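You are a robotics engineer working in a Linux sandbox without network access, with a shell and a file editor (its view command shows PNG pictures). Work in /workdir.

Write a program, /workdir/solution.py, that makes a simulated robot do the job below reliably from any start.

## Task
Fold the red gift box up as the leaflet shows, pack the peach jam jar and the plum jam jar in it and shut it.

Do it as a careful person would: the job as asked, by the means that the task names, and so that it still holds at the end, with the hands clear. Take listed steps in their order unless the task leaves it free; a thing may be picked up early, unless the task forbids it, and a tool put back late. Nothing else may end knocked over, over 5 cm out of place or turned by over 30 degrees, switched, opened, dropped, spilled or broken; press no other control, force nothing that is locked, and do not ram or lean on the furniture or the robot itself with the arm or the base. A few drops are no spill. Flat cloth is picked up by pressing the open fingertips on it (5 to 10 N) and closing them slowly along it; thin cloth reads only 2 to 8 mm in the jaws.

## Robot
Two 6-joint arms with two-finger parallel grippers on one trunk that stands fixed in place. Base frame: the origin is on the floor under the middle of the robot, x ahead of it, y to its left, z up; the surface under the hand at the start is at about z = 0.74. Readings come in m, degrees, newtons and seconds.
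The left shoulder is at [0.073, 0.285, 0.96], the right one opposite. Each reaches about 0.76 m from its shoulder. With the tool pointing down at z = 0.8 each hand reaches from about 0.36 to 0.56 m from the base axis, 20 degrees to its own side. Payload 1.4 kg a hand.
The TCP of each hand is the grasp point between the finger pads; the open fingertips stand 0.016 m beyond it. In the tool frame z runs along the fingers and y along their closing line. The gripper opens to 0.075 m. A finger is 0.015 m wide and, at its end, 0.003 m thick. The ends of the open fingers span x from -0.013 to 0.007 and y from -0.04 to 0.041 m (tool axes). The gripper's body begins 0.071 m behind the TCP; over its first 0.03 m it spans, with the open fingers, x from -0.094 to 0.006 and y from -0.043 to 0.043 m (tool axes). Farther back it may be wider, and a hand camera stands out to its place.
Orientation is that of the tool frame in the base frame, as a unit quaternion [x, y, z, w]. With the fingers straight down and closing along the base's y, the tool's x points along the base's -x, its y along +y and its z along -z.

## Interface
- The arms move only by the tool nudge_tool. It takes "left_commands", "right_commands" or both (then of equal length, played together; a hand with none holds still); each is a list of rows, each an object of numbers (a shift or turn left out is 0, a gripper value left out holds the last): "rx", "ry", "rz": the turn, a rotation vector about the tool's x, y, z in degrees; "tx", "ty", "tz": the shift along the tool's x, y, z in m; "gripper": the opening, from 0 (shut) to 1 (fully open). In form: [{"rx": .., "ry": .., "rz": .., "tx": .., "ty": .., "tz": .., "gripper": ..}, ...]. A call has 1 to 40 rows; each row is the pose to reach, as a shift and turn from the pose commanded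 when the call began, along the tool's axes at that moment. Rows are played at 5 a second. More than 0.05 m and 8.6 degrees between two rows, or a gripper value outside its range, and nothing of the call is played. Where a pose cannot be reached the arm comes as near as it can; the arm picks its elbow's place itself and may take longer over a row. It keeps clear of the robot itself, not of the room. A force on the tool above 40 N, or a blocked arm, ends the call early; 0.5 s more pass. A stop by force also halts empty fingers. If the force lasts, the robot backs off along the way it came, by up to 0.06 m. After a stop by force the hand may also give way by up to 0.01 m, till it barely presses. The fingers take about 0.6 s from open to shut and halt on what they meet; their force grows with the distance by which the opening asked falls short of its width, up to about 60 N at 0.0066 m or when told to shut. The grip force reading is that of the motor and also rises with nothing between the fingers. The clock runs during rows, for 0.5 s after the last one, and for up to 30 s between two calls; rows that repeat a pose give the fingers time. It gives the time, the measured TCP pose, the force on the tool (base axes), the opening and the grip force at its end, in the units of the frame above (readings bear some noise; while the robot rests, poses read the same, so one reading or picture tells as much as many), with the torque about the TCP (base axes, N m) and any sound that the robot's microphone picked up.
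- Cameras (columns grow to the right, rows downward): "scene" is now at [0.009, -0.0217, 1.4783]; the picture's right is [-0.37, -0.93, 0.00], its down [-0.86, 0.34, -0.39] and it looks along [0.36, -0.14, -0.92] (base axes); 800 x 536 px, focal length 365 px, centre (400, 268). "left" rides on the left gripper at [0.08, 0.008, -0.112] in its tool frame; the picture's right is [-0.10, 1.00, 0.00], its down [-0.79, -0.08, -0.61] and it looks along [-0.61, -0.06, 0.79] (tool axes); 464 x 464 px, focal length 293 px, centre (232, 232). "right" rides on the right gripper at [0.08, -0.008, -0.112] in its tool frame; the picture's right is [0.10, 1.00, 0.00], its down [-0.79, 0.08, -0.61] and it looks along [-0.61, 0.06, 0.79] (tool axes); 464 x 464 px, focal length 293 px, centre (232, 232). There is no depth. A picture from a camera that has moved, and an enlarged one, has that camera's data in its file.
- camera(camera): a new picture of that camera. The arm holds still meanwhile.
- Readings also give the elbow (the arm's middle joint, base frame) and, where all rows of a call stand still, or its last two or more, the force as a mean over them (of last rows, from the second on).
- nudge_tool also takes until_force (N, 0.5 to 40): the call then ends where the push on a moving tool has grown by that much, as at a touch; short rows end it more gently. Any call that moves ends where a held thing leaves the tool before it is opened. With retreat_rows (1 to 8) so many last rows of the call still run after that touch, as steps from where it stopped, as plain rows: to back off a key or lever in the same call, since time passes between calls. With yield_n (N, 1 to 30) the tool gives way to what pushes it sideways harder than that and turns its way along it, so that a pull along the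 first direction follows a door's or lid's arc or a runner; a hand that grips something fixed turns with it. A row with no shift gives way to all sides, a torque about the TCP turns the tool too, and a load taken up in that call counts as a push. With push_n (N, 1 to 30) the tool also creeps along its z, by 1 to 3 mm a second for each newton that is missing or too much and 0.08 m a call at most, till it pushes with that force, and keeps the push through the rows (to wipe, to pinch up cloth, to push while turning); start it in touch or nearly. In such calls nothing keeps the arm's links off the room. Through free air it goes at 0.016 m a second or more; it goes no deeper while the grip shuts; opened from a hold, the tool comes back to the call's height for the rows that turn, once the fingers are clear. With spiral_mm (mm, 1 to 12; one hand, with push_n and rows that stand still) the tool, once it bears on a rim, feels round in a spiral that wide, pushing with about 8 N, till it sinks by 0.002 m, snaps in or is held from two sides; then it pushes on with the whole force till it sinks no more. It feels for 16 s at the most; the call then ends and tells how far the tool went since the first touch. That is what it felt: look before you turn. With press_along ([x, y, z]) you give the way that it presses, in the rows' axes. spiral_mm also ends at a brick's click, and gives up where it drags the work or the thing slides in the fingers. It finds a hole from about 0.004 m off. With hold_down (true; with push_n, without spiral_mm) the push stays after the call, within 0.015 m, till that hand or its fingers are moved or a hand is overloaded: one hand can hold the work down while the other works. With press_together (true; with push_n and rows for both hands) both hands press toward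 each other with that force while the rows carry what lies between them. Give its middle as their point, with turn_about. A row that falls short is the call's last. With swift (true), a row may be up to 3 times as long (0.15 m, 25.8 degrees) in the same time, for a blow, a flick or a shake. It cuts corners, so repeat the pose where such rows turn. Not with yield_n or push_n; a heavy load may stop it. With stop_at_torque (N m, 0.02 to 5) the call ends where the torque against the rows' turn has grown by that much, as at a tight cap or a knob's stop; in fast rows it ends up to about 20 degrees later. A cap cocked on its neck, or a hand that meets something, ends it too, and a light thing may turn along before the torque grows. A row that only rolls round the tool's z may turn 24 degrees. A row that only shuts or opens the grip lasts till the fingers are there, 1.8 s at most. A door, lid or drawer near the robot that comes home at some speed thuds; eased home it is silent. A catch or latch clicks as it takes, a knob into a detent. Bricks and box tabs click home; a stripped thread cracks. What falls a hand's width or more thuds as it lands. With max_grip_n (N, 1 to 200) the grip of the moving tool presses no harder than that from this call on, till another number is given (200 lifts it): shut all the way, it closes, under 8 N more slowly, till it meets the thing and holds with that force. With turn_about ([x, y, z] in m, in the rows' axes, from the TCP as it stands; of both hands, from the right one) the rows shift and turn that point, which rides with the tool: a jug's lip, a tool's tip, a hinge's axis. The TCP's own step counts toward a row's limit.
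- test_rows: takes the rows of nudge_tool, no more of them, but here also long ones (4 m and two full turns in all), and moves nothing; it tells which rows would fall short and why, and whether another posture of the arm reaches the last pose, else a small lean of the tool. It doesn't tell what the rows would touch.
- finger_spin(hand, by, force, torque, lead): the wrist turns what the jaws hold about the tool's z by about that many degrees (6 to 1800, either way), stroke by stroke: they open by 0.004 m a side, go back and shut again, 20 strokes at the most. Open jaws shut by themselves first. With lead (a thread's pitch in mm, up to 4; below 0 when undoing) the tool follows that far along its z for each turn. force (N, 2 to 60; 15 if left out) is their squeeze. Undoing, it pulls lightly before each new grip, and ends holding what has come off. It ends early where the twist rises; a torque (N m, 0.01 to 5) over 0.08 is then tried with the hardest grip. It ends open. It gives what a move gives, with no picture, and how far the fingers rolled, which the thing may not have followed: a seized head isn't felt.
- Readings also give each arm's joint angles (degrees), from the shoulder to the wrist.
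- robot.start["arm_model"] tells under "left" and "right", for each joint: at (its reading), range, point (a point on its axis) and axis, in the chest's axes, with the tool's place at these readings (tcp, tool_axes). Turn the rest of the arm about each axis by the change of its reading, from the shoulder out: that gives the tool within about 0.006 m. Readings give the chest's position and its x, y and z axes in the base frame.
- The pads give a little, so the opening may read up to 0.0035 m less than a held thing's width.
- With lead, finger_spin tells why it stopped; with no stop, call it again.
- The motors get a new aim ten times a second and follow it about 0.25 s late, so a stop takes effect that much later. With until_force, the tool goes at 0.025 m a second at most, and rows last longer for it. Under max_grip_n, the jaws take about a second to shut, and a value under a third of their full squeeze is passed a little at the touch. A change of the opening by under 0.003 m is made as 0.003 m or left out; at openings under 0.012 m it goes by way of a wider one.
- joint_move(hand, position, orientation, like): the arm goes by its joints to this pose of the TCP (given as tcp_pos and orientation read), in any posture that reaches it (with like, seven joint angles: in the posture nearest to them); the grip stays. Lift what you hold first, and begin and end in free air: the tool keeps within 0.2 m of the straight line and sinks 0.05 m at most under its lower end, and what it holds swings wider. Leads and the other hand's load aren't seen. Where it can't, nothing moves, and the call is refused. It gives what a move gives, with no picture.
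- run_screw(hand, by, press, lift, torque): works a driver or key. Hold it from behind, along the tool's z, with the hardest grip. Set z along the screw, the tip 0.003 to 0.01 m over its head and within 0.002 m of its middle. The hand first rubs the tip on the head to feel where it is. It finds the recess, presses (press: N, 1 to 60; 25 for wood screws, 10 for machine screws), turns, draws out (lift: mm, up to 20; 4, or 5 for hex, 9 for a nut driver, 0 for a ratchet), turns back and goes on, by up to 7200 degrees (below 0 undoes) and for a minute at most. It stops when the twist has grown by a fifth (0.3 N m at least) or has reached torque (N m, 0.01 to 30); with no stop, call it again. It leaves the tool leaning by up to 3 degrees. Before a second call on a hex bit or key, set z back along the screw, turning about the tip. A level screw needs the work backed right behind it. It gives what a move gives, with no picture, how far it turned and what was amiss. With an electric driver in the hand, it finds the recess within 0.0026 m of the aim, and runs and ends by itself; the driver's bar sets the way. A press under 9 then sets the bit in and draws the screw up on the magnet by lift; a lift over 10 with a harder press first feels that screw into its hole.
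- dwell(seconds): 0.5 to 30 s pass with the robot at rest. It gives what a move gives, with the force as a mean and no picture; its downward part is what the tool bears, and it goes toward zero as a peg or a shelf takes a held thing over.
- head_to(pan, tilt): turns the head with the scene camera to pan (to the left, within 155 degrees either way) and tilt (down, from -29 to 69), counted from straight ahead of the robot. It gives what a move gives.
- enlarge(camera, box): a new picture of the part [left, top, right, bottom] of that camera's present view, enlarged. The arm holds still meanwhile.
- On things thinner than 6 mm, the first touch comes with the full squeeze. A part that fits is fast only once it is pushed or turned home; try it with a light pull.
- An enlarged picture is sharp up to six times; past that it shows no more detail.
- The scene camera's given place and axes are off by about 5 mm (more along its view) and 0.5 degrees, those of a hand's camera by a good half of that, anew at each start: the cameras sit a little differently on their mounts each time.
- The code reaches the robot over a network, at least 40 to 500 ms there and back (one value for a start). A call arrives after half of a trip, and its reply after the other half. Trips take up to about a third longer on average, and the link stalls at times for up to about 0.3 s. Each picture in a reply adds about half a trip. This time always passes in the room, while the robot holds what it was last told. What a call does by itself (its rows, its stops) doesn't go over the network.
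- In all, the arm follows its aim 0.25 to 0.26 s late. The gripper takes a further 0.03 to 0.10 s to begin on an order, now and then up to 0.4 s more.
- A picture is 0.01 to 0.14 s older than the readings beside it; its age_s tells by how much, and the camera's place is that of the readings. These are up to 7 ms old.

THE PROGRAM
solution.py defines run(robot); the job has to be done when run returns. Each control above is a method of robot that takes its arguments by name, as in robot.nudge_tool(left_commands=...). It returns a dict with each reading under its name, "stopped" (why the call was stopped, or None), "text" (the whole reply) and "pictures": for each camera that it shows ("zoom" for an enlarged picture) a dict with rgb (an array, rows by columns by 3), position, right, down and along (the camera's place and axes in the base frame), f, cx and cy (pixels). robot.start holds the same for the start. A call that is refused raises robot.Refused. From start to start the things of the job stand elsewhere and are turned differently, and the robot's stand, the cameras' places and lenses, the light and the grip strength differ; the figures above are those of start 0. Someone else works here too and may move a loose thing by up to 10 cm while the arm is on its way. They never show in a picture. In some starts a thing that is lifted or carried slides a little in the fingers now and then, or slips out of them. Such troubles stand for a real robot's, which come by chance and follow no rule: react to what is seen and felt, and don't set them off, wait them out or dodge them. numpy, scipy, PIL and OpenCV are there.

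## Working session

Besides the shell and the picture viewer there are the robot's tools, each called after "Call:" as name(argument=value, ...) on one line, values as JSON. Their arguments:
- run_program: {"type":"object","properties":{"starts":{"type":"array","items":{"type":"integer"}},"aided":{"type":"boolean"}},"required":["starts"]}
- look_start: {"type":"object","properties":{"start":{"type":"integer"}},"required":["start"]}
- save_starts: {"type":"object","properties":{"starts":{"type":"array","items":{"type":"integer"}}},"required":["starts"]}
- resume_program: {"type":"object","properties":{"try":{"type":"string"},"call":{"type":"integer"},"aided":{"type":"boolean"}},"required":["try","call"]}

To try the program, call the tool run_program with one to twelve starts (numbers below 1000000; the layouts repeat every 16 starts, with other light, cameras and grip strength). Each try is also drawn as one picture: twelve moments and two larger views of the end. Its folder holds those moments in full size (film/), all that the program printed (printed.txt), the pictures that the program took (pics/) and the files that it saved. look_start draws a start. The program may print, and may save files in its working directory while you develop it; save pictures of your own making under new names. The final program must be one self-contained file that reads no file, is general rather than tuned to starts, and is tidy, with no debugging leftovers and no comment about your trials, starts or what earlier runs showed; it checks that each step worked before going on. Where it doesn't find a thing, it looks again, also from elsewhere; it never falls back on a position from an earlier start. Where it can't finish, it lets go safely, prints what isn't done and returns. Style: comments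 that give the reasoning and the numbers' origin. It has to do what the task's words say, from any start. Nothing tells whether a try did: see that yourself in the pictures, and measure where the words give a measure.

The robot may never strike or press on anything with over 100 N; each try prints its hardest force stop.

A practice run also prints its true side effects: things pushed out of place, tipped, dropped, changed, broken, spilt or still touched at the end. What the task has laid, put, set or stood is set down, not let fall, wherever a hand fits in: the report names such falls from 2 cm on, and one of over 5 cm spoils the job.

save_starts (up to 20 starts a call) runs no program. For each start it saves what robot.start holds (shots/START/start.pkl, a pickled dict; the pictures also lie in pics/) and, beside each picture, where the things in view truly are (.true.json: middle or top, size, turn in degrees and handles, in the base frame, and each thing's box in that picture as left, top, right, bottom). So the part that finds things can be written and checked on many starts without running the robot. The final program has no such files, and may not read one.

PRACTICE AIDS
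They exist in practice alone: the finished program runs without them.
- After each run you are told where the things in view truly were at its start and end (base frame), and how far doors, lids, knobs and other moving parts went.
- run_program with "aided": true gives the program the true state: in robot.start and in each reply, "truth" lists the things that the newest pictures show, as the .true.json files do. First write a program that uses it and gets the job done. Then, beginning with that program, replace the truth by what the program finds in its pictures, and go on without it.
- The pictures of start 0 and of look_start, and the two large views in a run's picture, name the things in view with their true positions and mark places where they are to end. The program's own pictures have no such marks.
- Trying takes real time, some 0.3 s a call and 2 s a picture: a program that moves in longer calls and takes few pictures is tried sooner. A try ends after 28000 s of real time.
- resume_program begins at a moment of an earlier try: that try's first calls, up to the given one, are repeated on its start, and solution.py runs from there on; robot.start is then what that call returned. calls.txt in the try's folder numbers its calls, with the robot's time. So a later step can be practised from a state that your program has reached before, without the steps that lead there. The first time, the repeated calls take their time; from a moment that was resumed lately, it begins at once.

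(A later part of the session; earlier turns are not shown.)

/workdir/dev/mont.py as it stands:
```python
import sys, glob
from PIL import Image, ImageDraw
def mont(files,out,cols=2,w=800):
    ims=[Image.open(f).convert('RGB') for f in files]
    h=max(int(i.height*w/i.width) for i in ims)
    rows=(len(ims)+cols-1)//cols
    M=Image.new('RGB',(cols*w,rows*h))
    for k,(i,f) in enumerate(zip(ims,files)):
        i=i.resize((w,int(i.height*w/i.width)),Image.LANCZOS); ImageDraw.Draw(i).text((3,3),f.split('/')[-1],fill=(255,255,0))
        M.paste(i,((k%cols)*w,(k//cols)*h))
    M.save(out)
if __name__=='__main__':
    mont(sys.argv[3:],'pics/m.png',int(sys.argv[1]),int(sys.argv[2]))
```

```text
truly, at the start (base frame, m): red gift box middle [0.453, 0.066, 0.741], turned -12.0 degrees; peach jam jar middle [0.511, 0.417, 0.761], turned 83.0 degrees; red gift box inside top [0.454, 0.07, 0.743], turned -12.0 degrees; plum jam jar middle [0.439, -0.266, 0.761], turned 17.0 degrees; red gift box left front ear middle [0.322, 0.002, 0.741], turned to -0.0 degrees (shut 90.0, open 0.0); red gift box front wall middle [0.435, -0.022, 0.741], turned to 0.0 degrees (shut 90.0, open 0.0); red gift box left outer wall middle [0.328, 0.092, 0.741], turned to -0.0 degrees (shut 90.0, open 0.0); red gift box left wall top middle [0.292, 0.1, 0.741], turned to 0.0 degrees (shut 90.0, open 0.0); red gift box left inner wall middle [0.256, 0.108, 0.741], turned to 0.0 degrees (shut 90.0, open 0.0); red gift box right front ear middle [0.547, -0.045, 0.741], turned to -0.0 degrees (shut 90.0, open 0.0); red gift box left back ear middle [0.359, 0.177, 0.741], turned to 0.0 degrees (shut 90.0, open 0.0); red gift box back wall middle [0.472, 0.155, 0.741], turned to -0.0 degrees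 (shut 90.0, open 0.0); red gift box right outer wall middle [0.578, 0.04, 0.741], turned to -0.0 degrees (shut 90.0, open 0.0); red gift box left lid wing middle [0.385, 0.264, 0.741], turned to 0.0 degrees (shut 90.0, open 0.0); red gift box right wall top middle [0.615, 0.032, 0.741], turned to 0.0 degrees (shut 90.0, open 0.0); red gift box right back ear middle [0.584, 0.129, 0.741], turned to 0.0 degrees (shut 90.0, open 0.0)
truly, at the end (base frame, m): red gift box middle [0.4, 0.0, 0.741], turned -92.0 degrees; peach jam jar middle [0.392, 0.036, 0.764], turned 79.0 degrees; red gift box right wall top middle [0.397, -0.09, 0.81], turned to 89.2 degrees (shut 90.0, open 0.0); red gift box left wall top middle [0.404, 0.091, 0.809], turned to 90.8 degrees (shut 90.0, open 0.0); red gift box left front ear middle [0.372, 0.092, 0.774], turned to 89.5 degrees (shut 90.0, open 0.0); red gift box right front ear middle [0.365, -0.088, 0.774], turned to 89.5 degrees (shut 90.0, open 0.0); red gift box right outer wall middle [0.397, -0.093, 0.776], turned to 89.6 degrees (shut 90.0, open 0.0); red gift box left outer wall middle [0.404, 0.094, 0.776], turned to 89.6 degrees (shut 90.0, open 0.0); red gift box right inner wall middle [0.397, -0.086, 0.776], turned to 90.2 degrees (shut 90.0, open 0.0); red gift box left inner wall middle [0.404, 0.087, 0.776], turned to 88.6 degrees (shut 90.0, open 0.0)
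truly, parts that move: red gift box left front ear turns from 90 (shut) to 0 (open) degrees: -0 at the start, -73.5 to 167 on the way, 89.5 at the end; red gift box front wall turns from 90 (shut) to 0 (open) degrees: 0 at the start, 0 to 160 on the way, 89.3 at the end; red gift box left outer wall turns from 90 (shut) to 0 (open) degrees: -0 at the start, -0 to 90.4 on the way, 89.6 at the end; red gift box left wall top turns from 90 (shut) to 0 (open) degrees: 0 at the start, 0 to 99.4 on the way, 90.8 at the end; red gift box left inner wall turns from 90 (shut) to 0 (open) degrees: 0 at the start, 0 to 106.6 on the way, 88.6 at the end; red gift box right front ear turns from 90 (shut) to 0 (open) degrees: -0 at the start, -73.5 to 165.4 on the way, 89.5 at the end; red gift box left back ear turns from 90 (shut) to 0 (open) degrees: 0 at the start, 0 to 172 on the way, 89.5 at the end; red gift box back wall turns from 90 (shut) to 0 (open) degrees: -0 at the start, -0 to 91.1 on the way, 90.9 at the end
calibrate
shift jar peach left
shift jar plum right
begin folding
slide
calibrate
turn front ear left
turn front ear left
turn front ear right
turn front ear right
raise back ear left
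raise back ear right
raise walls
pack jar peach left
pack jar plum right
shut lid
Done: the box is folded, holds both jars and is shut.

start 309: the program ran to its end; ended at 838 s after 350 calls; force stops 0; side effects: none; picture: runs/065_start309/film.png
truly, at the start (base frame, m): red gift box middle [0.429, -0.06, 0.741], turned -59.0 degrees; peach jam jar middle [0.455, 0.321, 0.761], turned -147.0 degrees; red gift box inside top [0.432, -0.058, 0.743], turned -59.0 degrees; plum jam jar middle [0.441, -0.363, 0.761], turned 106.0 degrees; red gift box left inner wall middle [0.325, 0.113, 0.741], turned to 0.0 degrees (shut 90.0, open 0.0); red gift box right front ear middle [0.412, -0.205, 0.741], turned to -0.0 degrees (shut 90.0, open 0.0); red gift box left wall top middle [0.344, 0.081, 0.741], turned to 0.0 degrees (shut 90.0, open 0.0); red gift box right inner wall middle [0.533, -0.233, 0.741], turned to 0.0 degrees (shut 90.0, open 0.0)
truly, at the end (base frame, m): red gift box middle [0.404, 0.0, 0.741], turned -94.0 degrees; peach jam jar middle [0.402, 0.036, 0.764], turned -151.0 degrees; red gift box right wall top middle [0.397, -0.09, 0.81], turned to 85.0 degrees (shut 90.0, open 0.0); red gift box left wall top middle [0.41, 0.09, 0.81], turned to 89.5 degrees (shut 90.0, open 0.0); red gift box right front ear middle [0.365, -0.088, 0.774], turned to 89.5 degrees (shut 90.0, open 0.0); red gift box right outer wall middle [0.397, -0.094, 0.776], turned to 89.6 degrees (shut 90.0, open 0.0); red gift box left front ear middle [0.379, 0.092, 0.774], turned to 89.5 degrees (shut 90.0, open 0.0); red gift box right inner wall middle [0.397, -0.086, 0.777], turned to 94.4 degrees (shut 90.0, open 0.0); red gift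 box left outer wall middle [0.411, 0.093, 0.776], turned to 89.6 degrees (shut 90.0, open 0.0)
truly, parts that move: red gift box left inner wall turns from 90 (shut) to 0 (open) degrees: 0 at the start, 0 to 108.1 on the way, 89.9 at the end; red gift box right front ear turns from 90 (shut) to 0 (open) degrees: -0 at the start, -74.6 to 165.2 on the way, 89.5 at the end; red gift box left wall top turns from 90 (shut) to 0 (open) degrees: 0 at the start, 0 to 99.3 on the way, 89.5 at the end; red gift box right inner wall turns from 90 (shut) to 0 (open) degrees: 0 at the start, 0 to 110 on the way, 94.4 at the end; red gift box right wall top turns from 90 (shut) to 0 (open) degrees: 0 at the start, 0 to 98.9 on the way, 85 at the end; red gift box right outer wall turns from 90 (shut) to 0 (open) degrees: -0 at the start, -0.1 to 90.4 on the way, 89.6 at the end; red gift box front wall turns from 90 (shut) to 0 (open) degrees: 0 at the start, 0 to 160.3 on the way, 89.3 at the end; red gift box left front ear turns from 90 (shut) to 0 (open) degrees: -0 at the start, -74.6 to 165.5 on the way, 89.5 at the end
calibrate
shift jar peach left
shift jar plum right
begin folding
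begin folding
begin folding
slide
calibrate
turn front ear left
turn front ear left
turn front ear right
turn front ear right
raise back ear right
raise walls
pack jar peach left
    broken off: the peach jar has been moved
pack jar peach left
pack jar plum right
shut lid
Done: the box is folded, holds both jars and is shut.

start 311: the program ran to its end; ended at 1114 s after 484 calls; force stops 0; side effects: none; picture: runs/065_start311/film.png
truly, at the start (base frame, m): red gift box middle [0.398, -0.094, 0.741], turned 178.0 degrees; peach jam jar middle [0.338, 0.173, 0.761], turned 95.0 degrees; red gift box inside top [0.398, -0.098, 0.743], turned 178.0 degrees; plum jam jar middle [0.26, -0.433, 0.761], turned -97.0 degrees; red gift box right lid wing middle [0.285, -0.27, 0.741], turned to 0.0 degrees (shut 90.0, open 0.0); red gift box lid middle [0.392, -0.274, 0.741], turned to -0.0 degrees (shut 90.0, open 0.0); red gift box tuck flap middle [0.389, -0.359, 0.741], turned to -0.0 degrees (shut 90.0, open 0.0); red gift box right back ear middle [0.28, -0.179, 0.741], turned to 0.0 degrees (shut 90.0, open 0.0); red gift box back wall middle [0.395, -0.185, 0.741], turned to -0.0 degrees (shut 90.0, open 0.0); red gift box right front ear middle [0.286, -0.001, 0.741], turned to -0.0 degrees (shut 90.0, open 0.0); red gift box left lid wing middle [0.499, -0.277, 0.741], turned to 0.0 degrees (shut 90.0, open 0.0); red gift box right outer wall middle [0.271, -0.09, 0.741], turned to -0.0 degrees (shut 90.0, open 0.0); red gift box right wall top middle [0.233, -0.089, 0.741], turned to 0.0 degrees (shut 90.0, open 0.0); red gift box front wall middle [0.401, -0.004, 0.741], turned to 0.0 degrees (shut 90.0, open 0.0); red gift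 box left back ear middle [0.51, -0.187, 0.741], turned to 0.0 degrees (shut 90.0, open 0.0); red gift box right inner wall middle [0.197, -0.088, 0.741], turned to 0.0 degrees (shut 90.0, open 0.0)
truly, at the end (base frame, m): red gift box middle [0.503, 0.072, 0.741], turned -38.0 degrees; peach jam jar middle [0.458, 0.072, 0.764], turned 135.0 degrees; plum jam jar middle [0.53, 0.03, 0.764], turned -52.0 degrees; red gift box left wall top middle [0.432, 0.127, 0.81], turned to 88.8 degrees (shut 90.0, open 0.0); red gift box left lid wing middle [0.444, 0.12, 0.834], turned to 103.3 degrees (shut 90.0, open 0.0); red gift box left outer wall middle [0.429, 0.129, 0.776], turned to 89.6 degrees (shut 90.0, open 0.0); red gift box left front ear middle [0.412, 0.102, 0.774], turned to 89.5 degrees (shut 90.0, open 0.0)
truly, parts that move: red gift box right lid wing turns from 90 (shut) to 0 (open) degrees: 0 at the start, 0 to 172 on the way, 103.1 at the end; red gift box lid turns from 90 (shut) to 0 (open) degrees: -0 at the start, -1.2 to 86.9 on the way, 42.1 at the end; red gift box tuck flap turns from 90 (shut) to 0 (open) degrees: -0 at the start, -0 to 114.7 on the way, 41.1 at the end; red gift box right back ear turns from 90 (shut) to 0 (open) degrees: 0 at the start, 0 to 172 on the way, 89.5 at the end; red gift box back wall turns from 90 (shut) to 0 (open) degrees: -0 at the start, -0 to 91.1 on the way, 89.9 at the end; red gift box right front ear turns from 90 (shut) to 0 (open) degrees: -0 at the start, -71 to 165.1 on the way, 89.5 at the end; red gift box left lid wing turns from 90 (shut) to 0 (open) degrees: 0 at the start, 0 to 172 on the way, 103.3 at the end; red gift box right outer wall turns from 90 (shut) to 0 (open) degrees: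 -0 at the start, -0.1 to 90.4 on the way, 89.6 at the end
calibrate
shift jar peach left
shift jar plum right
begin folding
slide
calibrate
turn front ear left
slide
turn front ear right
slide
raise back ear left
raise back ear right
raise walls
pack jar peach left
pack jar plum right
shut lid
shut lid
    broken off: the finger has lost the tuck
shut lid
    broken off: the left wing is not in the jaws
shut lid
    broken off: the finger has lost the tuck
shut lid
    broken off: the finger has lost the tuck
shut lid
    broken off: the finger has lost the tuck
shut lid
    broken off: the finger has lost the tuck
shut lid
    broken off: out of reach
shut lid
    broken off: out of reach
shut lid
    broken off: out of reach
shut lid
    broken off: out of reach
shut lid
    broken off: out of reach
Giving up: "shut lid" keeps failing. Not done: the lid is not shut.

start 312: the program ran to its end; ended at 864 s after 358 calls; force stops 0; side effects: none; picture: runs/065_start312/film.png
truly, at the start (base frame, m): red gift box middle [0.434, 0.086, 0.741], turned 155.0 degrees; peach jam jar middle [0.303, 0.28, 0.761], turned 113.0 degrees; red gift box inside top [0.433, 0.082, 0.743], turned 155.0 degrees; plum jam jar middle [0.407, -0.349, 0.761], turned -129.0 degrees; red gift box right front ear middle [0.367, 0.215, 0.741], turned to -0.0 degrees (shut 90.0, open 0.0); red gift box right outer wall middle [0.318, 0.139, 0.741], turned to -0.0 degrees (shut 90.0, open 0.0); red gift box right wall top middle [0.284, 0.154, 0.741], turned to -0.0 degrees (shut 90.0, open 0.0); red gift box right inner wall middle [0.251, 0.17, 0.741], turned to -0.0 degrees (shut 90.0, open 0.0); red gift box front wall middle [0.472, 0.168, 0.741],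 turned to 0.0 degrees (shut 90.0, open 0.0); red gift box right back ear middle [0.293, 0.053, 0.741], turned to 0.0 degrees (shut 90.0, open 0.0); red gift box back wall middle [0.397, 0.003, 0.741], turned to -0.0 degrees (shut 90.0, open 0.0); red gift box right lid wing middle [0.262, -0.033, 0.741], turned to 0.0 degrees (shut 90.0, open 0.0); red gift box left front ear middle [0.576, 0.119, 0.741], turned to -0.0 degrees (shut 90.0, open 0.0); red gift box left outer wall middle [0.55, 0.033, 0.741], turned to -0.0 degrees (shut 90.0, open 0.0); red gift box lid middle [0.36, -0.077, 0.741], turned to -0.0 degrees (shut 90.0, open 0.0); red gift box tuck flap middle [0.324, -0.155, 0.741], turned to -0.0 degrees (shut 90.0, open 0.0)
truly, at the end (base frame, m): red gift box middle [0.399, -0.008, 0.741], turned -92.0 degrees; peach jam jar middle [0.396, 0.027, 0.764], turned 82.0 degrees; red gift box inside top [0.403, -0.008, 0.743], turned -92.0 degrees; plum jam jar middle [0.39, -0.041, 0.764], turned -100.0 degrees; red gift box right lid wing middle [0.452, -0.117, 0.864], turned to 0.1 degrees (shut 90.0, open 0.0); red gift box left lid wing middle [0.459, 0.097, 0.864], turned to 0.1 degrees (shut 90.0, open 0.0); red gift box right wall top middle [0.396, -0.098, 0.81], turned to 89.3 degrees (shut 90.0, open 0.0); red gift box left wall top middle [0.402, 0.082, 0.81], turned to 88.6 degrees (shut 90.0, open 0.0); red gift box left front ear middle [0.37, 0.083, 0.774], turned to 89.5 degrees (shut 90.0, open 0.0); red gift box right front ear middle [0.365, -0.097, 0.774], turned to 89.5 degrees (shut 90.0, open 0.0); red gift box right outer wall middle [0.396, -0.102, 0.776], turned to 89.6 degrees (shut 90.0, open 0.0); red gift box left outer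 wall middle [0.402, 0.085, 0.776], turned to 89.6 degrees (shut 90.0, open 0.0)
truly, parts that move: red gift box right front ear turns from 90 (shut) to 0 (open) degrees: -0 at the start, -58.5 to 166.7 on the way, 89.5 at the end; red gift box right outer wall turns from 90 (shut) to 0 (open) degrees: -0 at the start, -0.4 to 90.4 on the way, 89.6 at the end; red gift box right wall top turns from 90 (shut) to 0 (open) degrees: -0 at the start, -0 to 99.3 on the way, 89.3 at the end; red gift box right inner wall turns from 90 (shut) to 0 (open) degrees: -0 at the start, -0 to 109.4 on the way, 90.1 at the end; red gift box front wall turns from 90 (shut) to 0 (open) degrees: 0 at the start, 0 to 156.1 on the way, 89.2 at the end; red gift box right back ear turns from 90 (shut) to 0 (open) degrees: 0 at the start, 0 to 172 on the way, 89.5 at the end; red gift box back wall turns from 90 (shut) to 0 (open) degrees: -0 at the start, -0 to 90.5 on the way, 90.1 at the end; red gift box right lid wing turns from 90 (shut) to 0 (open) degrees: 0 at the start, 0 to 0.1 on the way, 0.1 at the end
calibrate
shift jar peach left
shift jar plum right
begin folding
slide
slide
calibrate
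turn front ear left
turn front ear left
turn front ear right
turn front ear right
raise back ear left
raise back ear right
raise walls
pack jar peach left
pack jar plum right
shut lid
    broken off: joint limit
shut lid
    broken off: joint limit
shut lid
    broken off: joint limit
shut lid
    broken off: joint limit
shut lid
    broken off: joint limit
shut lid
    broken off: joint limit
shut lid
    broken off: joint limit
shut lid
    broken off: joint limit
shut lid
    broken off: joint limit
shut lid
    broken off: joint limit
shut lid
    broken off: joint limit
shut lid
    broken off: joint limit
Giving up: "shut lid" keeps failing. Not done: the lid is not shut.

start 313: the program ran to its end; ended at 942 s after 356 calls; force stops 0; side effects: none; picture: runs/065_start313/film.png
truly, at the start (base frame, m): red gift box middle [0.267, 0.016, 0.741], turned -110.0 degrees; peach jam jar middle [0.463, 0.341, 0.761], turned -59.0 degrees; red gift box inside top [0.271, 0.015, 0.743], turned -110.0 degrees; plum jam jar middle [0.272, -0.27, 0.761], turned -60.0 degrees; red gift box right back ear middle [0.311, -0.123, 0.741], turned to 0.0 degrees (shut 90.0, open 0.0); red gift box right lid wing middle [0.399, -0.146, 0.741], turned to 0.0 degrees (shut 90.0, open 0.0); red gift box right outer wall middle [0.223, -0.104, 0.741], turned to -0.0 degrees (shut 90.0, open 0.0); red gift box right wall top middle [0.211, -0.139, 0.741], turned to 0.0 degrees (shut 90.0, open 0.0); red gift box right inner wall middle [0.198, -0.173, 0.741], turned to 0.0 degrees (shut 90.0, open 0.0); red gift box back wall middle [0.352, -0.015, 0.741], turned to -0.0 degrees (shut 90.0, open 0.0); red gift box lid middle [0.436, -0.046, 0.741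], turned to -0.0 degrees (shut 90.0, open 0.0); red gift box tuck flap middle [0.516, -0.075, 0.741], turned to -0.0 degrees (shut 90.0, open 0.0); red gift box front wall middle [0.183, 0.047, 0.741], turned to 0.0 degrees (shut 90.0, open 0.0); red gift box left back ear middle [0.391, 0.093, 0.741], turned to 0.0 degrees (shut 90.0, open 0.0); red gift box left lid wing middle [0.473, 0.055, 0.741], turned to 0.0 degrees (shut 90.0, open 0.0); red gift box left outer wall middle [0.311, 0.136, 0.741], turned to -0.0 degrees (shut 90.0, open 0.0)
truly, at the end (base frame, m): red gift box middle [0.41, -0.008, 0.741], turned -97.0 degrees; peach jam jar middle [0.409, 0.03, 0.764], turned -96.0 degrees; red gift box right wall top middle [0.398, -0.097, 0.81], turned to 87.8 degrees (shut 90.0, open 0.0); red gift box right outer wall middle [0.398, -0.1, 0.776], turned to 89.6 degrees (shut 90.0, open 0.0); red gift box right front ear middle [0.367, -0.093, 0.774], turned to 89.5 degrees (shut 90.0, open 0.0); red gift box right inner wall middle [0.399, -0.093, 0.776], turned to 91.6 degrees (shut 90.0, open 0.0); red gift box right lid wing middle [0.401, -0.083, 0.783], turned to 103.2 degrees (shut 90.0, open 0.0)
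truly, parts that move: red gift box right back ear turns from 90 (shut) to 0 (open) degrees: 0 at the start, 0 to 172 on the way, 89.5 at the end; red gift box right lid wing turns from 90 (shut) to 0 (open) degrees: 0 at the start, 0 to 172 on the way, 103.2 at the end; red gift box right outer wall turns from 90 (shut) to 0 (open) degrees: -0 at the start, -0.2 to 90.4 on the way, 89.6 at the end; red gift box right wall top turns from 90 (shut) to 0 (open) degrees: 0 at the start, 0 to 99.5 on the way, 87.8 at the end; red gift box right inner wall turns from 90 (shut) to 0 (open) degrees: 0 at the start, 0 to 103.8 on the way, 91.6 at the end; red gift box back wall turns from 90 (shut) to 0 (open) degrees: -0 at the start, -0.2 to 91.1 on the way, 91.1 at the end; red gift box lid turns from 90 (shut) to 0 (open) degrees: -0 at the start, -0.7 to 91.4 on the way, 91.3 at the end; red gift box tuck flap turns from 90 (shut) to 0 (open) degrees: -0 at the start, -0 to 114.7 on the way, 88.3 at the end
calibrate
shift jar peach left
shift jar plum right
begin folding
begin folding
begin folding
slide
calibrate
turn front ear left
turn front ear left
turn front ear right
turn front ear right
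raise back ear right
raise back ear left
raise walls
pack jar peach left
pack jar plum right
shut lid
Done: the box is folded, holds both jars and is shut.

start 315: the program ran to its end; ended at 903 s after 378 calls; force stops 0; side effects: none; picture: runs/065_start315/film.png
truly, at the start (base frame, m): red gift box middle [0.411, 0.088, 0.741], turned -87.0 degrees; peach jam jar middle [0.526, 0.279, 0.761], turned -118.0 degrees; red gift box inside top [0.415, 0.088, 0.743], turned -87.0 degrees; plum jam jar middle [0.279, -0.309, 0.761], turned 103.0 degrees; red gift box right front ear middle [0.328, -0.031, 0.741], turned to -0.0 degrees (shut 90.0, open 0.0); red gift box right wall top middle [0.419, -0.077, 0.741], turned to 0.0 degrees (shut 90.0, open 0.0); red gift box right inner wall middle [0.421, -0.113, 0.741], turned to 0.0 degrees (shut 90.0, open 0.0); red gift box right outer wall middle [0.417, -0.039, 0.741], turned to -0.0 degrees (shut 90.0, open 0.0); red gift box front wall middle [0.321, 0.084, 0.741], turned to 0.0 degrees (shut 90.0, open 0.0); red gift box left inner wall middle [0.401, 0.289, 0.741], turned to 0.0 degrees (shut 90.0, open 0.0); red gift box left wall top middle [0.403, 0.253, 0.741], turned to 0.0 degrees (shut 90.0, open 0.0); red gift box left front ear middle [0.317, 0.199, 0.741], turned to -0.0 degrees (shut 90.0, open 0.0); red gift box right back ear middle [0.506, -0.023, 0.741], turned to 0.0 degrees (shut 90.0, open 0.0); red gift box left outer wall middle [0.405, 0.215, 0.741], turned to -0.0 degrees (shut 90.0, open 0.0); red gift box back wall middle [0.502, 0.092, 0.741], turned to -0.0 degrees (shut 90.0, open 0.0); red gift box left back ear middle [0.495, 0.207, 0.741], turned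 to 0.0 degrees (shut 90.0, open 0.0)
truly, at the end (base frame, m): red gift box middle [0.405, 0.007, 0.741], turned -94.0 degrees; peach jam jar middle [0.407, 0.046, 0.764], turned -123.0 degrees; red gift box left wall top middle [0.412, 0.097, 0.81], turned to 89.8 degrees (shut 90.0, open 0.0); red gift box right wall top middle [0.398, -0.083, 0.81], turned to 89.4 degrees (shut 90.0, open 0.0); red gift box left front ear middle [0.38, 0.099, 0.774], turned to 89.5 degrees (shut 90.0, open 0.0); red gift box left outer wall middle [0.412, 0.1, 0.776], turned to 89.6 degrees (shut 90.0, open 0.0); red gift box right front ear middle [0.367, -0.081, 0.774], turned to 89.5 degrees (shut 90.0, open 0.0); red gift box right outer wall middle [0.398, -0.087, 0.776], turned to 89.6 degrees (shut 90.0, open 0.0); red gift box left inner wall middle [0.412, 0.093, 0.776], turned to 89.6 degrees (shut 90.0, open 0.0)
truly, parts that move: red gift box right front ear turns from 90 (shut) to 0 (open) degrees: -0 at the start, -73.6 to 165.7 on the way, 89.5 at the end; red gift box right wall top turns from 90 (shut) to 0 (open) degrees: 0 at the start, 0 to 99.4 on the way, 89.4 at the end; red gift box right inner wall turns from 90 (shut) to 0 (open) degrees: 0 at the start, 0 to 110.5 on the way, 90 at the end; red gift box right outer wall turns from 90 (shut) to 0 (open) degrees: -0 at the start, -0.6 to 90.4 on the way, 89.6 at the end; red gift box front wall turns from 90 (shut) to 0 (open) degrees: 0 at the start, 0 to 160 on the way, 89.3 at the end; red gift box left inner wall turns from 90 (shut) to 0 (open) degrees: 0 at the start, 0 to 99.5 on the way, 89.6 at the end; red gift box left wall top turns from 90 (shut) to 0 (open) degrees: 0 at the start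, 0 to 98.1 on the way, 89.8 at the end; red gift box left front ear turns from 90 (shut) to 0 (open) degrees: -0 at the start, -73.6 to 166.2 on the way, 89.5 at the end
calibrate
shift jar peach left
shift jar plum right
begin folding
begin folding
begin folding
begin folding
slide
calibrate
turn front ear left
turn front ear left
turn front ear right
turn front ear right
raise back ear right
raise back ear left
raise walls
pack jar peach left
pack jar plum right
    broken off: the plum jar has been moved
pack jar plum right
shut lid
Done: the box is folded, holds both jars and is shut.

start 316: the program ran to its end; ended at 867 s after 333 calls; force stops 0; side effects: none; picture: runs/065_start316/film.png
truly, at the start (base frame, m): red gift box middle [0.42, -0.073, 0.741], turned -27.0 degrees; peach jam jar middle [0.351, 0.188, 0.761], turned -70.0 degrees; red gift box inside top [0.421, -0.069, 0.743], turned -27.0 degrees; plum jam jar middle [0.456, -0.318, 0.761], turned 88.0 degrees; red gift box left inner wall middle [0.239, 0.018, 0.741], turned to -0.0 degrees (shut 90.0, open 0.0); red gift box left wall top middle [0.272, 0.002, 0.741], turned to -0.0 degrees (shut 90.0, open 0.0); red gift box left outer wall middle [0.306, -0.015, 0.741], turned to -0.0 degrees (shut 90.0, open 0.0); red gift box left back ear middle [0.357, 0.059, 0.741], turned to 0.0 degrees (shut 90.0, open 0.0); red gift box left front ear middle [0.277, -0.1, 0.741], turned to -0.0 degrees (shut 90.0, open 0.0); red gift box left lid wing middle [0.404, 0.136, 0.741], turned to 0.0 degrees (shut 90.0, open 0.0); red gift box back wall middle [0.46, 0.008, 0.741], turned to -0.0 degrees (shut 90.0, open 0.0); red gift box front wall middle [0.379,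 -0.153, 0.741], turned to 0.0 degrees (shut 90.0, open 0.0); red gift box lid middle [0.5, 0.088, 0.741], turned to -0.0 degrees (shut 90.0, open 0.0); red gift box tuck flap middle [0.538, 0.164, 0.741], turned to -0.0 degrees (shut 90.0, open 0.0); red gift box right back ear middle [0.562, -0.045, 0.741], turned to 0.0 degrees (shut 90.0, open 0.0); red gift box right outer wall middle [0.533, -0.13, 0.741], turned to -0.0 degrees (shut 90.0, open 0.0)
truly, at the end (base frame, m): red gift box middle [0.398, -0.002, 0.741], turned -92.0 degrees; peach jam jar middle [0.388, 0.034, 0.764], turned -73.0 degrees; red gift box right wall top middle [0.394, -0.092, 0.81], turned to 89.5 degrees (shut 90.0, open 0.0); red gift box right front ear middle [0.362, -0.091, 0.774], turned to 89.5 degrees (shut 90.0, open 0.0); red gift box right outer wall middle [0.394, -0.096, 0.776], turned to 89.6 degrees (shut 90.0, open 0.0); red gift box left wall top middle [0.402, 0.088, 0.81], turned to 90.1 degrees (shut 90.0, open 0.0); red gift box right inner wall middle [0.394, -0.089, 0.776], turned to 89.9 degrees (shut 90.0, open 0.0); red gift box left front ear middle [0.37, 0.089, 0.774], turned to 89.5 degrees (shut 90.0, open 0.0); red gift box right lid wing middle [0.396, -0.079, 0.783], turned to 103.2 degrees (shut 90.0, open 0.0); red gift box left outer wall middle [0.402, 0.091, 0.776], turned to 89.6 degrees (shut 90.0, open 0.0)
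truly, parts that move: red gift box left inner wall turns from 90 (shut) to 0 (open) degrees: -0 at the start, -0 to 102.1 on the way, 89.3 at the end; red gift box left wall top turns from 90 (shut) to 0 (open) degrees: -0 at the start, -0 to 99.4 on the way, 90.1 at the end; red gift box left outer wall turns from 90 (shut) to 0 (open) degrees: -0 at the start, -0 to 90.4 on the way, 89.6 at the end; red gift box left back ear turns from 90 (shut) to 0 (open) degrees: 0 at the start, 0 to 172 on the way, 89.5 at the end; red gift box left front ear turns from 90 (shut) to 0 (open) degrees: -0 at the start, -76.1 to 166.9 on the way, 89.5 at the end; red gift box left lid wing turns from 90 (shut) to 0 (open) degrees: 0 at the start, -0.2 to 172 on the way, 100.1 at the end; red gift box back wall turns from 90 (shut) to 0 (open) degrees: -0 at the start, -0 to 91.1 on the way, 91.1 at the end; red gift box front wall turns from 90 (shut) to 0 (open) degrees: 0 at the start, 0 to 160.7 on the way, 89.3 at the end
calibrate
shift jar peach left
shift jar plum right
begin folding
slide
calibrate
turn front ear left
turn front ear left
turn front ear right
turn front ear right
raise back ear left
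raise back ear right
raise walls
pack jar peach left
pack jar plum right
shut lid
Done: the box is folded, holds both jars and is shut.

start 317: the program ran to its end; ended at 841 s after 367 calls; force stops 0; side effects: none; picture: runs/065_start317/film.png
truly, at the start (base frame, m): red gift box middle [0.393, 0.063, 0.741], turned -83.0 degrees; peach jam jar middle [0.379, 0.373, 0.761], turned 123.0 degrees; red gift box inside top [0.397, 0.064, 0.743], turned -83.0 degrees; plum jam jar middle [0.475, -0.242, 0.761], turned 105.0 degrees; red gift box right front ear middle [0.318, -0.062, 0.741], turned to -0.0 degrees (shut 90.0, open 0.0); red gift box right outer wall middle [0.408, -0.064, 0.741], turned to -0.0 degrees (shut 90.0, open 0.0); red gift box right wall top middle [0.412, -0.101, 0.741], turned to 0.0 degrees (shut 90.0, open 0.0); red gift box right inner wall middle [0.416, -0.137, 0.741], turned to 0.0 degrees (shut 90.0, open 0.0); red gift box front wall middle [0.303, 0.053, 0.741], turned to 0.0 degrees (shut 90.0, open 0.0); red gift box right back ear middle [0.495, -0.041, 0.741], turned to 0.0 degrees (shut 90.0, open 0.0); red gift box back wall middle [0.483, 0.074, 0.741], turned to -0.0 degrees (shut 90.0, open 0.0); red gift box left front ear middle [0.291, 0.167, 0.741], turned to -0.0 degrees (shut 90.0, open 0.0); red gift box right lid wing middle [0.584, -0.023, 0.741], turned to 0.0 degrees (shut 90.0, open 0.0); red gift box left outer wall middle [0.378, 0.19, 0.741], turned to -0.0 degrees (shut 90.0, open 0.0); red gift box lid middle [0.571, 0.084, 0.741], turned to -0.0 degrees (shut 90.0, open 0.0); red gift box left back ear middle [0.468, 0.188, 0.741], turned to 0.0 degrees (shut 90.0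, open 0.0)
truly, at the end (base frame, m): red gift box middle [0.398, -0.002, 0.741], turned -94.0 degrees; peach jam jar middle [0.396, 0.036, 0.764], turned 120.0 degrees; red gift box right wall top middle [0.392, -0.093, 0.81], turned to 89.9 degrees (shut 90.0, open 0.0); red gift box left wall top middle [0.403, 0.088, 0.809], turned to 90.7 degrees (shut 90.0, open 0.0); red gift box right front ear middle [0.361, -0.091, 0.774], turned to 89.5 degrees (shut 90.0, open 0.0); red gift box left front ear middle [0.372, 0.089, 0.774], turned to 89.5 degrees (shut 90.0, open 0.0); red gift box right outer wall middle [0.392, -0.096, 0.776], turned to 89.6 degrees (shut 90.0, open 0.0); red gift box left outer wall middle [0.403, 0.091, 0.776], turned to 89.6 degrees (shut 90.0, open 0.0); red gift box right inner wall middle [0.392, -0.089, 0.776], turned to 89.5 degrees (shut 90.0, open 0.0)
truly, parts that move: red gift box right front ear turns from 90 (shut) to 0 (open) degrees: -0 at the start, -74.6 to 166.5 on the way, 89.5 at the end; red gift box right outer wall turns from 90 (shut) to 0 (open) degrees: -0 at the start, -0.1 to 90.4 on the way, 89.6 at the end; red gift box right wall top turns from 90 (shut) to 0 (open) degrees: 0 at the start, 0 to 99.5 on the way, 89.9 at the end; red gift box right inner wall turns from 90 (shut) to 0 (open) degrees: 0 at the start, 0 to 110.5 on the way, 89.5 at the end; red gift box front wall turns from 90 (shut) to 0 (open) degrees: 0 at the start, 0 to 160.3 on the way, 89.3 at the end; red gift box right back ear turns from 90 (shut) to 0 (open) degrees: 0 at the start, 0 to 172 on the way, 89.5 at the end; red gift box back wall turns from 90 (shut) to 0 (open) degrees: -0 at the start, -0 to 91.1 on the way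, 90.9 at the end; red gift box left front ear turns from 90 (shut) to 0 (open) degrees: -0 at the start, -74.6 to 166.9 on the way, 89.5 at the end
calibrate
shift jar peach left
shift jar plum right
begin folding
begin folding
begin folding
begin folding
slide
calibrate
turn front ear left
turn front ear left
turn front ear right
turn front ear right
raise back ear right
raise back ear left
raise walls
pack jar peach left
pack jar plum right
shut lid
Done: the box is folded, holds both jars and is shut.

start 319: the program ran to its end; ended at 788 s after 328 calls; force stops 0; side effects: none; picture: runs/065_start319/film.png
truly, at the start (base frame, m): red gift box middle [0.385, -0.063, 0.741], turned -7.0 degrees; peach jam jar middle [0.396, 0.323, 0.761], turned -144.0 degrees; red gift box inside top [0.385, -0.059, 0.743], turned -7.0 degrees; plum jam jar middle [0.282, -0.354, 0.761], turned -50.0 degrees; red gift box left lid wing middle [0.3, 0.128, 0.741], turned to 0.0 degrees (shut 90.0, open 0.0); red gift box left back ear middle [0.281, 0.039, 0.741], turned to 0.0 degrees (shut 90.0, open 0.0); red gift box lid middle [0.406, 0.115, 0.741], turned to -0.0 degrees (shut 90.0, open 0.0); red gift box front wall middle [0.374, -0.152, 0.741], turned to 0.0 degrees (shut 90.0, open 0.0); red gift box back wall middle [0.395, 0.027, 0.741], turned to -0.0 degrees (shut 90.0, open 0.0); red gift box left front ear middle [0.26, -0.138, 0.741], turned to -0.0 degrees (shut 90.0, open 0.0); red gift box tuck flap middle [0.416, 0.2, 0.741], turned to -0.0 degrees (shut 90.0, open 0.0); red gift box left outer wall middle [0.258, -0.048, 0.741], turned to -0.0 degrees (shut 90.0, open 0.0); red gift box left wall top middle [0.221,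 -0.043, 0.741], turned to -0.0 degrees (shut 90.0, open 0.0); red gift box right front ear middle [0.488, -0.165, 0.741], turned to -0.0 degrees (shut 90.0, open 0.0); red gift box right lid wing middle [0.512, 0.102, 0.741], turned to 0.0 degrees (shut 90.0, open 0.0); red gift box left inner wall middle [0.184, -0.039, 0.741], turned to -0.0 degrees (shut 90.0, open 0.0)
truly, at the end (base frame, m): red gift box middle [0.411, 0.011, 0.741], turned -93.0 degrees; peach jam jar middle [0.409, 0.046, 0.764], turned -149.0 degrees; red gift box left wall top middle [0.417, 0.101, 0.81], turned to 89.0 degrees (shut 90.0, open 0.0); red gift box right wall top middle [0.406, -0.079, 0.81], turned to 89.6 degrees (shut 90.0, open 0.0); red gift box left front ear middle [0.385, 0.103, 0.774], turned to 89.5 degrees (shut 90.0, open 0.0); red gift box left outer wall middle [0.417, 0.104, 0.776], turned to 89.6 degrees (shut 90.0, open 0.0); red gift box right front ear middle [0.374, -0.077, 0.774], turned to 89.5 degrees (shut 90.0, open 0.0); red gift box right outer wall middle [0.406, -0.083, 0.776], turned to 89.6 degrees (shut 90.0, open 0.0)
truly, parts that move: red gift box left lid wing turns from 90 (shut) to 0 (open) degrees: 0 at the start, 0 to 172 on the way, 100.2 at the end; red gift box left back ear turns from 90 (shut) to 0 (open) degrees: 0 at the start, 0 to 172 on the way, 89.5 at the end; red gift box lid turns from 90 (shut) to 0 (open) degrees: -0 at the start, -2.4 to 91.4 on the way, 91.4 at the end; red gift box front wall turns from 90 (shut) to 0 (open) degrees: 0 at the start, 0 to 161.1 on the way, 89.3 at the end; red gift box back wall turns from 90 (shut) to 0 (open) degrees: -0 at the start, -0 to 91.1 on the way, 91.1 at the end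; red gift box left front ear turns from 90 (shut) to 0 (open) degrees: -0 at the start, -77.2 to 166.6 on the way, 89.5 at the end; red gift box tuck flap turns from 90 (shut) to 0 (open) degrees: -0 at the start, -0.3 to 114.7 on the way, 88.3 at the end; red gift box left outer wall turns from 90 (shut) to 0 (open) degrees: -0 at the start, -0 to 90.4 on the way, 89.6 at the end
calibrate
shift jar peach left
shift jar plum right
begin folding
slide
calibrate
turn front ear left
turn front ear left
turn front ear right
turn front ear right
raise back ear left
raise back ear right
raise walls
pack jar peach left
pack jar plum right
shut lid
Done: the box is folded, holds both jars and is shut.
```

```bash
cd /workdir; cmp solution.py dev/old/final_v2.py && echo v2; ls runs/065_start311/pics/*.png | sed 's/.*\///' | tail -48 | tr '\n' ' '; echo; grep -n -v nudge runs/065_start311/calls.txt | cut -d: -f2- | tail -62 | tr '\n' ';'; echo; ls runs/065_start312/pics/*.png | sed 's/.*\///' | tail -30 | tr '\n' ' '; grep -v nudge runs/065_start312/calls.txt | tail -56 | tr '\n' ';'
```

```text
v2
245_zoom.png 254_zoom.png 277_zoom.png 305_zoom.png 306_scene.png 308_left.png 311_zoom.png 314_zoom.png 318_zoom.png 319_scene.png 321_right.png 324_zoom.png 327_zoom.png 331_zoom.png 332_scene.png 334_zoom.png 367_zoom.png 368_scene.png 390_zoom.png 391_zoom.png 392_scene.png 407_zoom.png 408_zoom.png 409_scene.png 431_zoom.png 432_zoom.png 433_zoom.png 434_scene.png 456_zoom.png 457_zoom.png 458_scene.png 480_zoom.png 481_zoom.png 482_scene.png 505_zoom.png 506_scene.png 507_zoom.png 508_scene.png 511_zoom.png 512_scene.png 515_zoom.png 516_scene.png 519_zoom.png 520_scene.png 523_zoom.png 524_scene.png 527_zoom.png 528_scene.png 
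282 634.2 s camera;285 638.6 s enlarge;288 646.5 s enlarge;292 656.5 s enlarge;293 657.0 s camera;295 662.2 s enlarge;326 743.0 s enlarge;327 745.8 s camera;346 799.9 s joint_move;347 800.7 s joint_move;348 800.9 s enlarge;349 803.6 s enlarge;350 806.5 s camera;363 841.8 s joint_move;364 842.6 s joint_move;365 842.7 s enlarge;366 845.5 s enlarge;367 848.2 s camera;386 900.5 s joint_move;387 901.3 s joint_move;388 901.4 s enlarge;389 904.3 s enlarge;390 907.1 s enlarge;391 909.7 s camera;410 965.1 s joint_move;411 965.9 s joint_move;412 966.0 s enlarge;413 968.8 s enlarge;414 971.7 s camera;433 1026.7 s joint_move;434 1027.5 s joint_move;435 1027.7 s enlarge;436 1030.2 s enlarge;437 1032.7 s camera;457 1087.5 s joint_move;458 1088.3 s joint_move;459 1088.4 s enlarge;460 1089.9 s camera;461 1090.2 s enlarge;462 1091.9 s camera;463 1092.8 s joint_move;464 1093.7 s joint_move;465 1093.8 s enlarge;466 1095.4 s camera;467 1096.4 s joint_move;468 1097.2 s joint_move;469 1097.3 s enlarge;470 1099.6 s camera;471 1100.6 s joint_move;472 1101.5 s joint_move;473 1101.6 s enlarge;474 1104.0 s camera;475 1105.0 s joint_move;476 1105.8 s joint_move;477 1105.9 s enlarge;478 1108.1 s camera;479 1109.1 s joint_move;480 1109.9 s joint_move;481 1110.0 s enlarge;482 1112.3 s camera;483 1113.3 s joint_move;484 1114.3 s joint_move;
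335_scene.png 337_right.png 340_zoom.png 343_zoom.png 347_zoom.png 348_scene.png 351_zoom.png 352_scene.png 355_zoom.png 356_scene.png 359_zoom.png 360_scene.png 363_zoom.png 364_scene.png 367_zoom.png 368_scene.png 371_zoom.png 372_scene.png 375_zoom.png 376_scene.png 379_zoom.png 380_scene.png 383_zoom.png 384_scene.png 387_zoom.png 388_scene.png 391_zoom.png 392_scene.png 395_zoom.png 396_scene.png 295 718.1 s camera;297 721.9 s camera;300 726.5 s enlarge;303 734.8 s enlarge;307 745.2 s enlarge;308 745.9 s camera;309 751.3 s joint_move;310 752.2 s joint_move;311 752.5 s enlarge;312 755.6 s camera;313 760.7 s joint_move;314 761.7 s joint_move;315 761.9 s enlarge;316 765.1 s camera;317 770.5 s joint_move;318 771.4 s joint_move;319 771.6 s enlarge;320 774.8 s camera;321 780.2 s joint_move;322 781.1 s joint_move;323 781.4 s enlarge;324 784.6 s camera;325 790.0 s joint_move;326 790.9 s joint_move;327 791.2 s enlarge;328 794.4 s camera;329 799.7 s joint_move;330 800.6 s joint_move;331 800.9 s enlarge;332 804.0 s camera;333 809.3 s joint_move;334 810.3 s joint_move;335 810.5 s enlarge;336 813.6 s camera;337 818.9 s joint_move;338 819.8 s joint_move;339 820.1 s enlarge;340 823.2 s camera;341 828.4 s joint_move;342 829.4 s joint_move;343 829.6 s enlarge;344 832.7 s camera;345 837.9 s joint_move;346 838.9 s joint_move;347 839.1 s enlarge;348 842.3 s camera;349 847.5 s joint_move;350 848.5 s joint_move;351 848.7 s enlarge;352 852.0 s camera;353 857.2 s joint_move;354 858.2 s joint_move;355 858.4 s enlarge;356 861.6 s camera;357 862.7 s joint_move;358 863.7 s joint_move;
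```

```bash
cd /workdir; P=runs/065_start311/pics; Q=runs/065_start312/pics; python3 dev/mont.py 4 400 $P/331_zoom.png $P/367_zoom.png $P/390_zoom.png $P/407_zoom.png $P/432_zoom.png $P/457_zoom.png $P/505_zoom.png $Q/347_zoom.png
```

```text
(no output)
```

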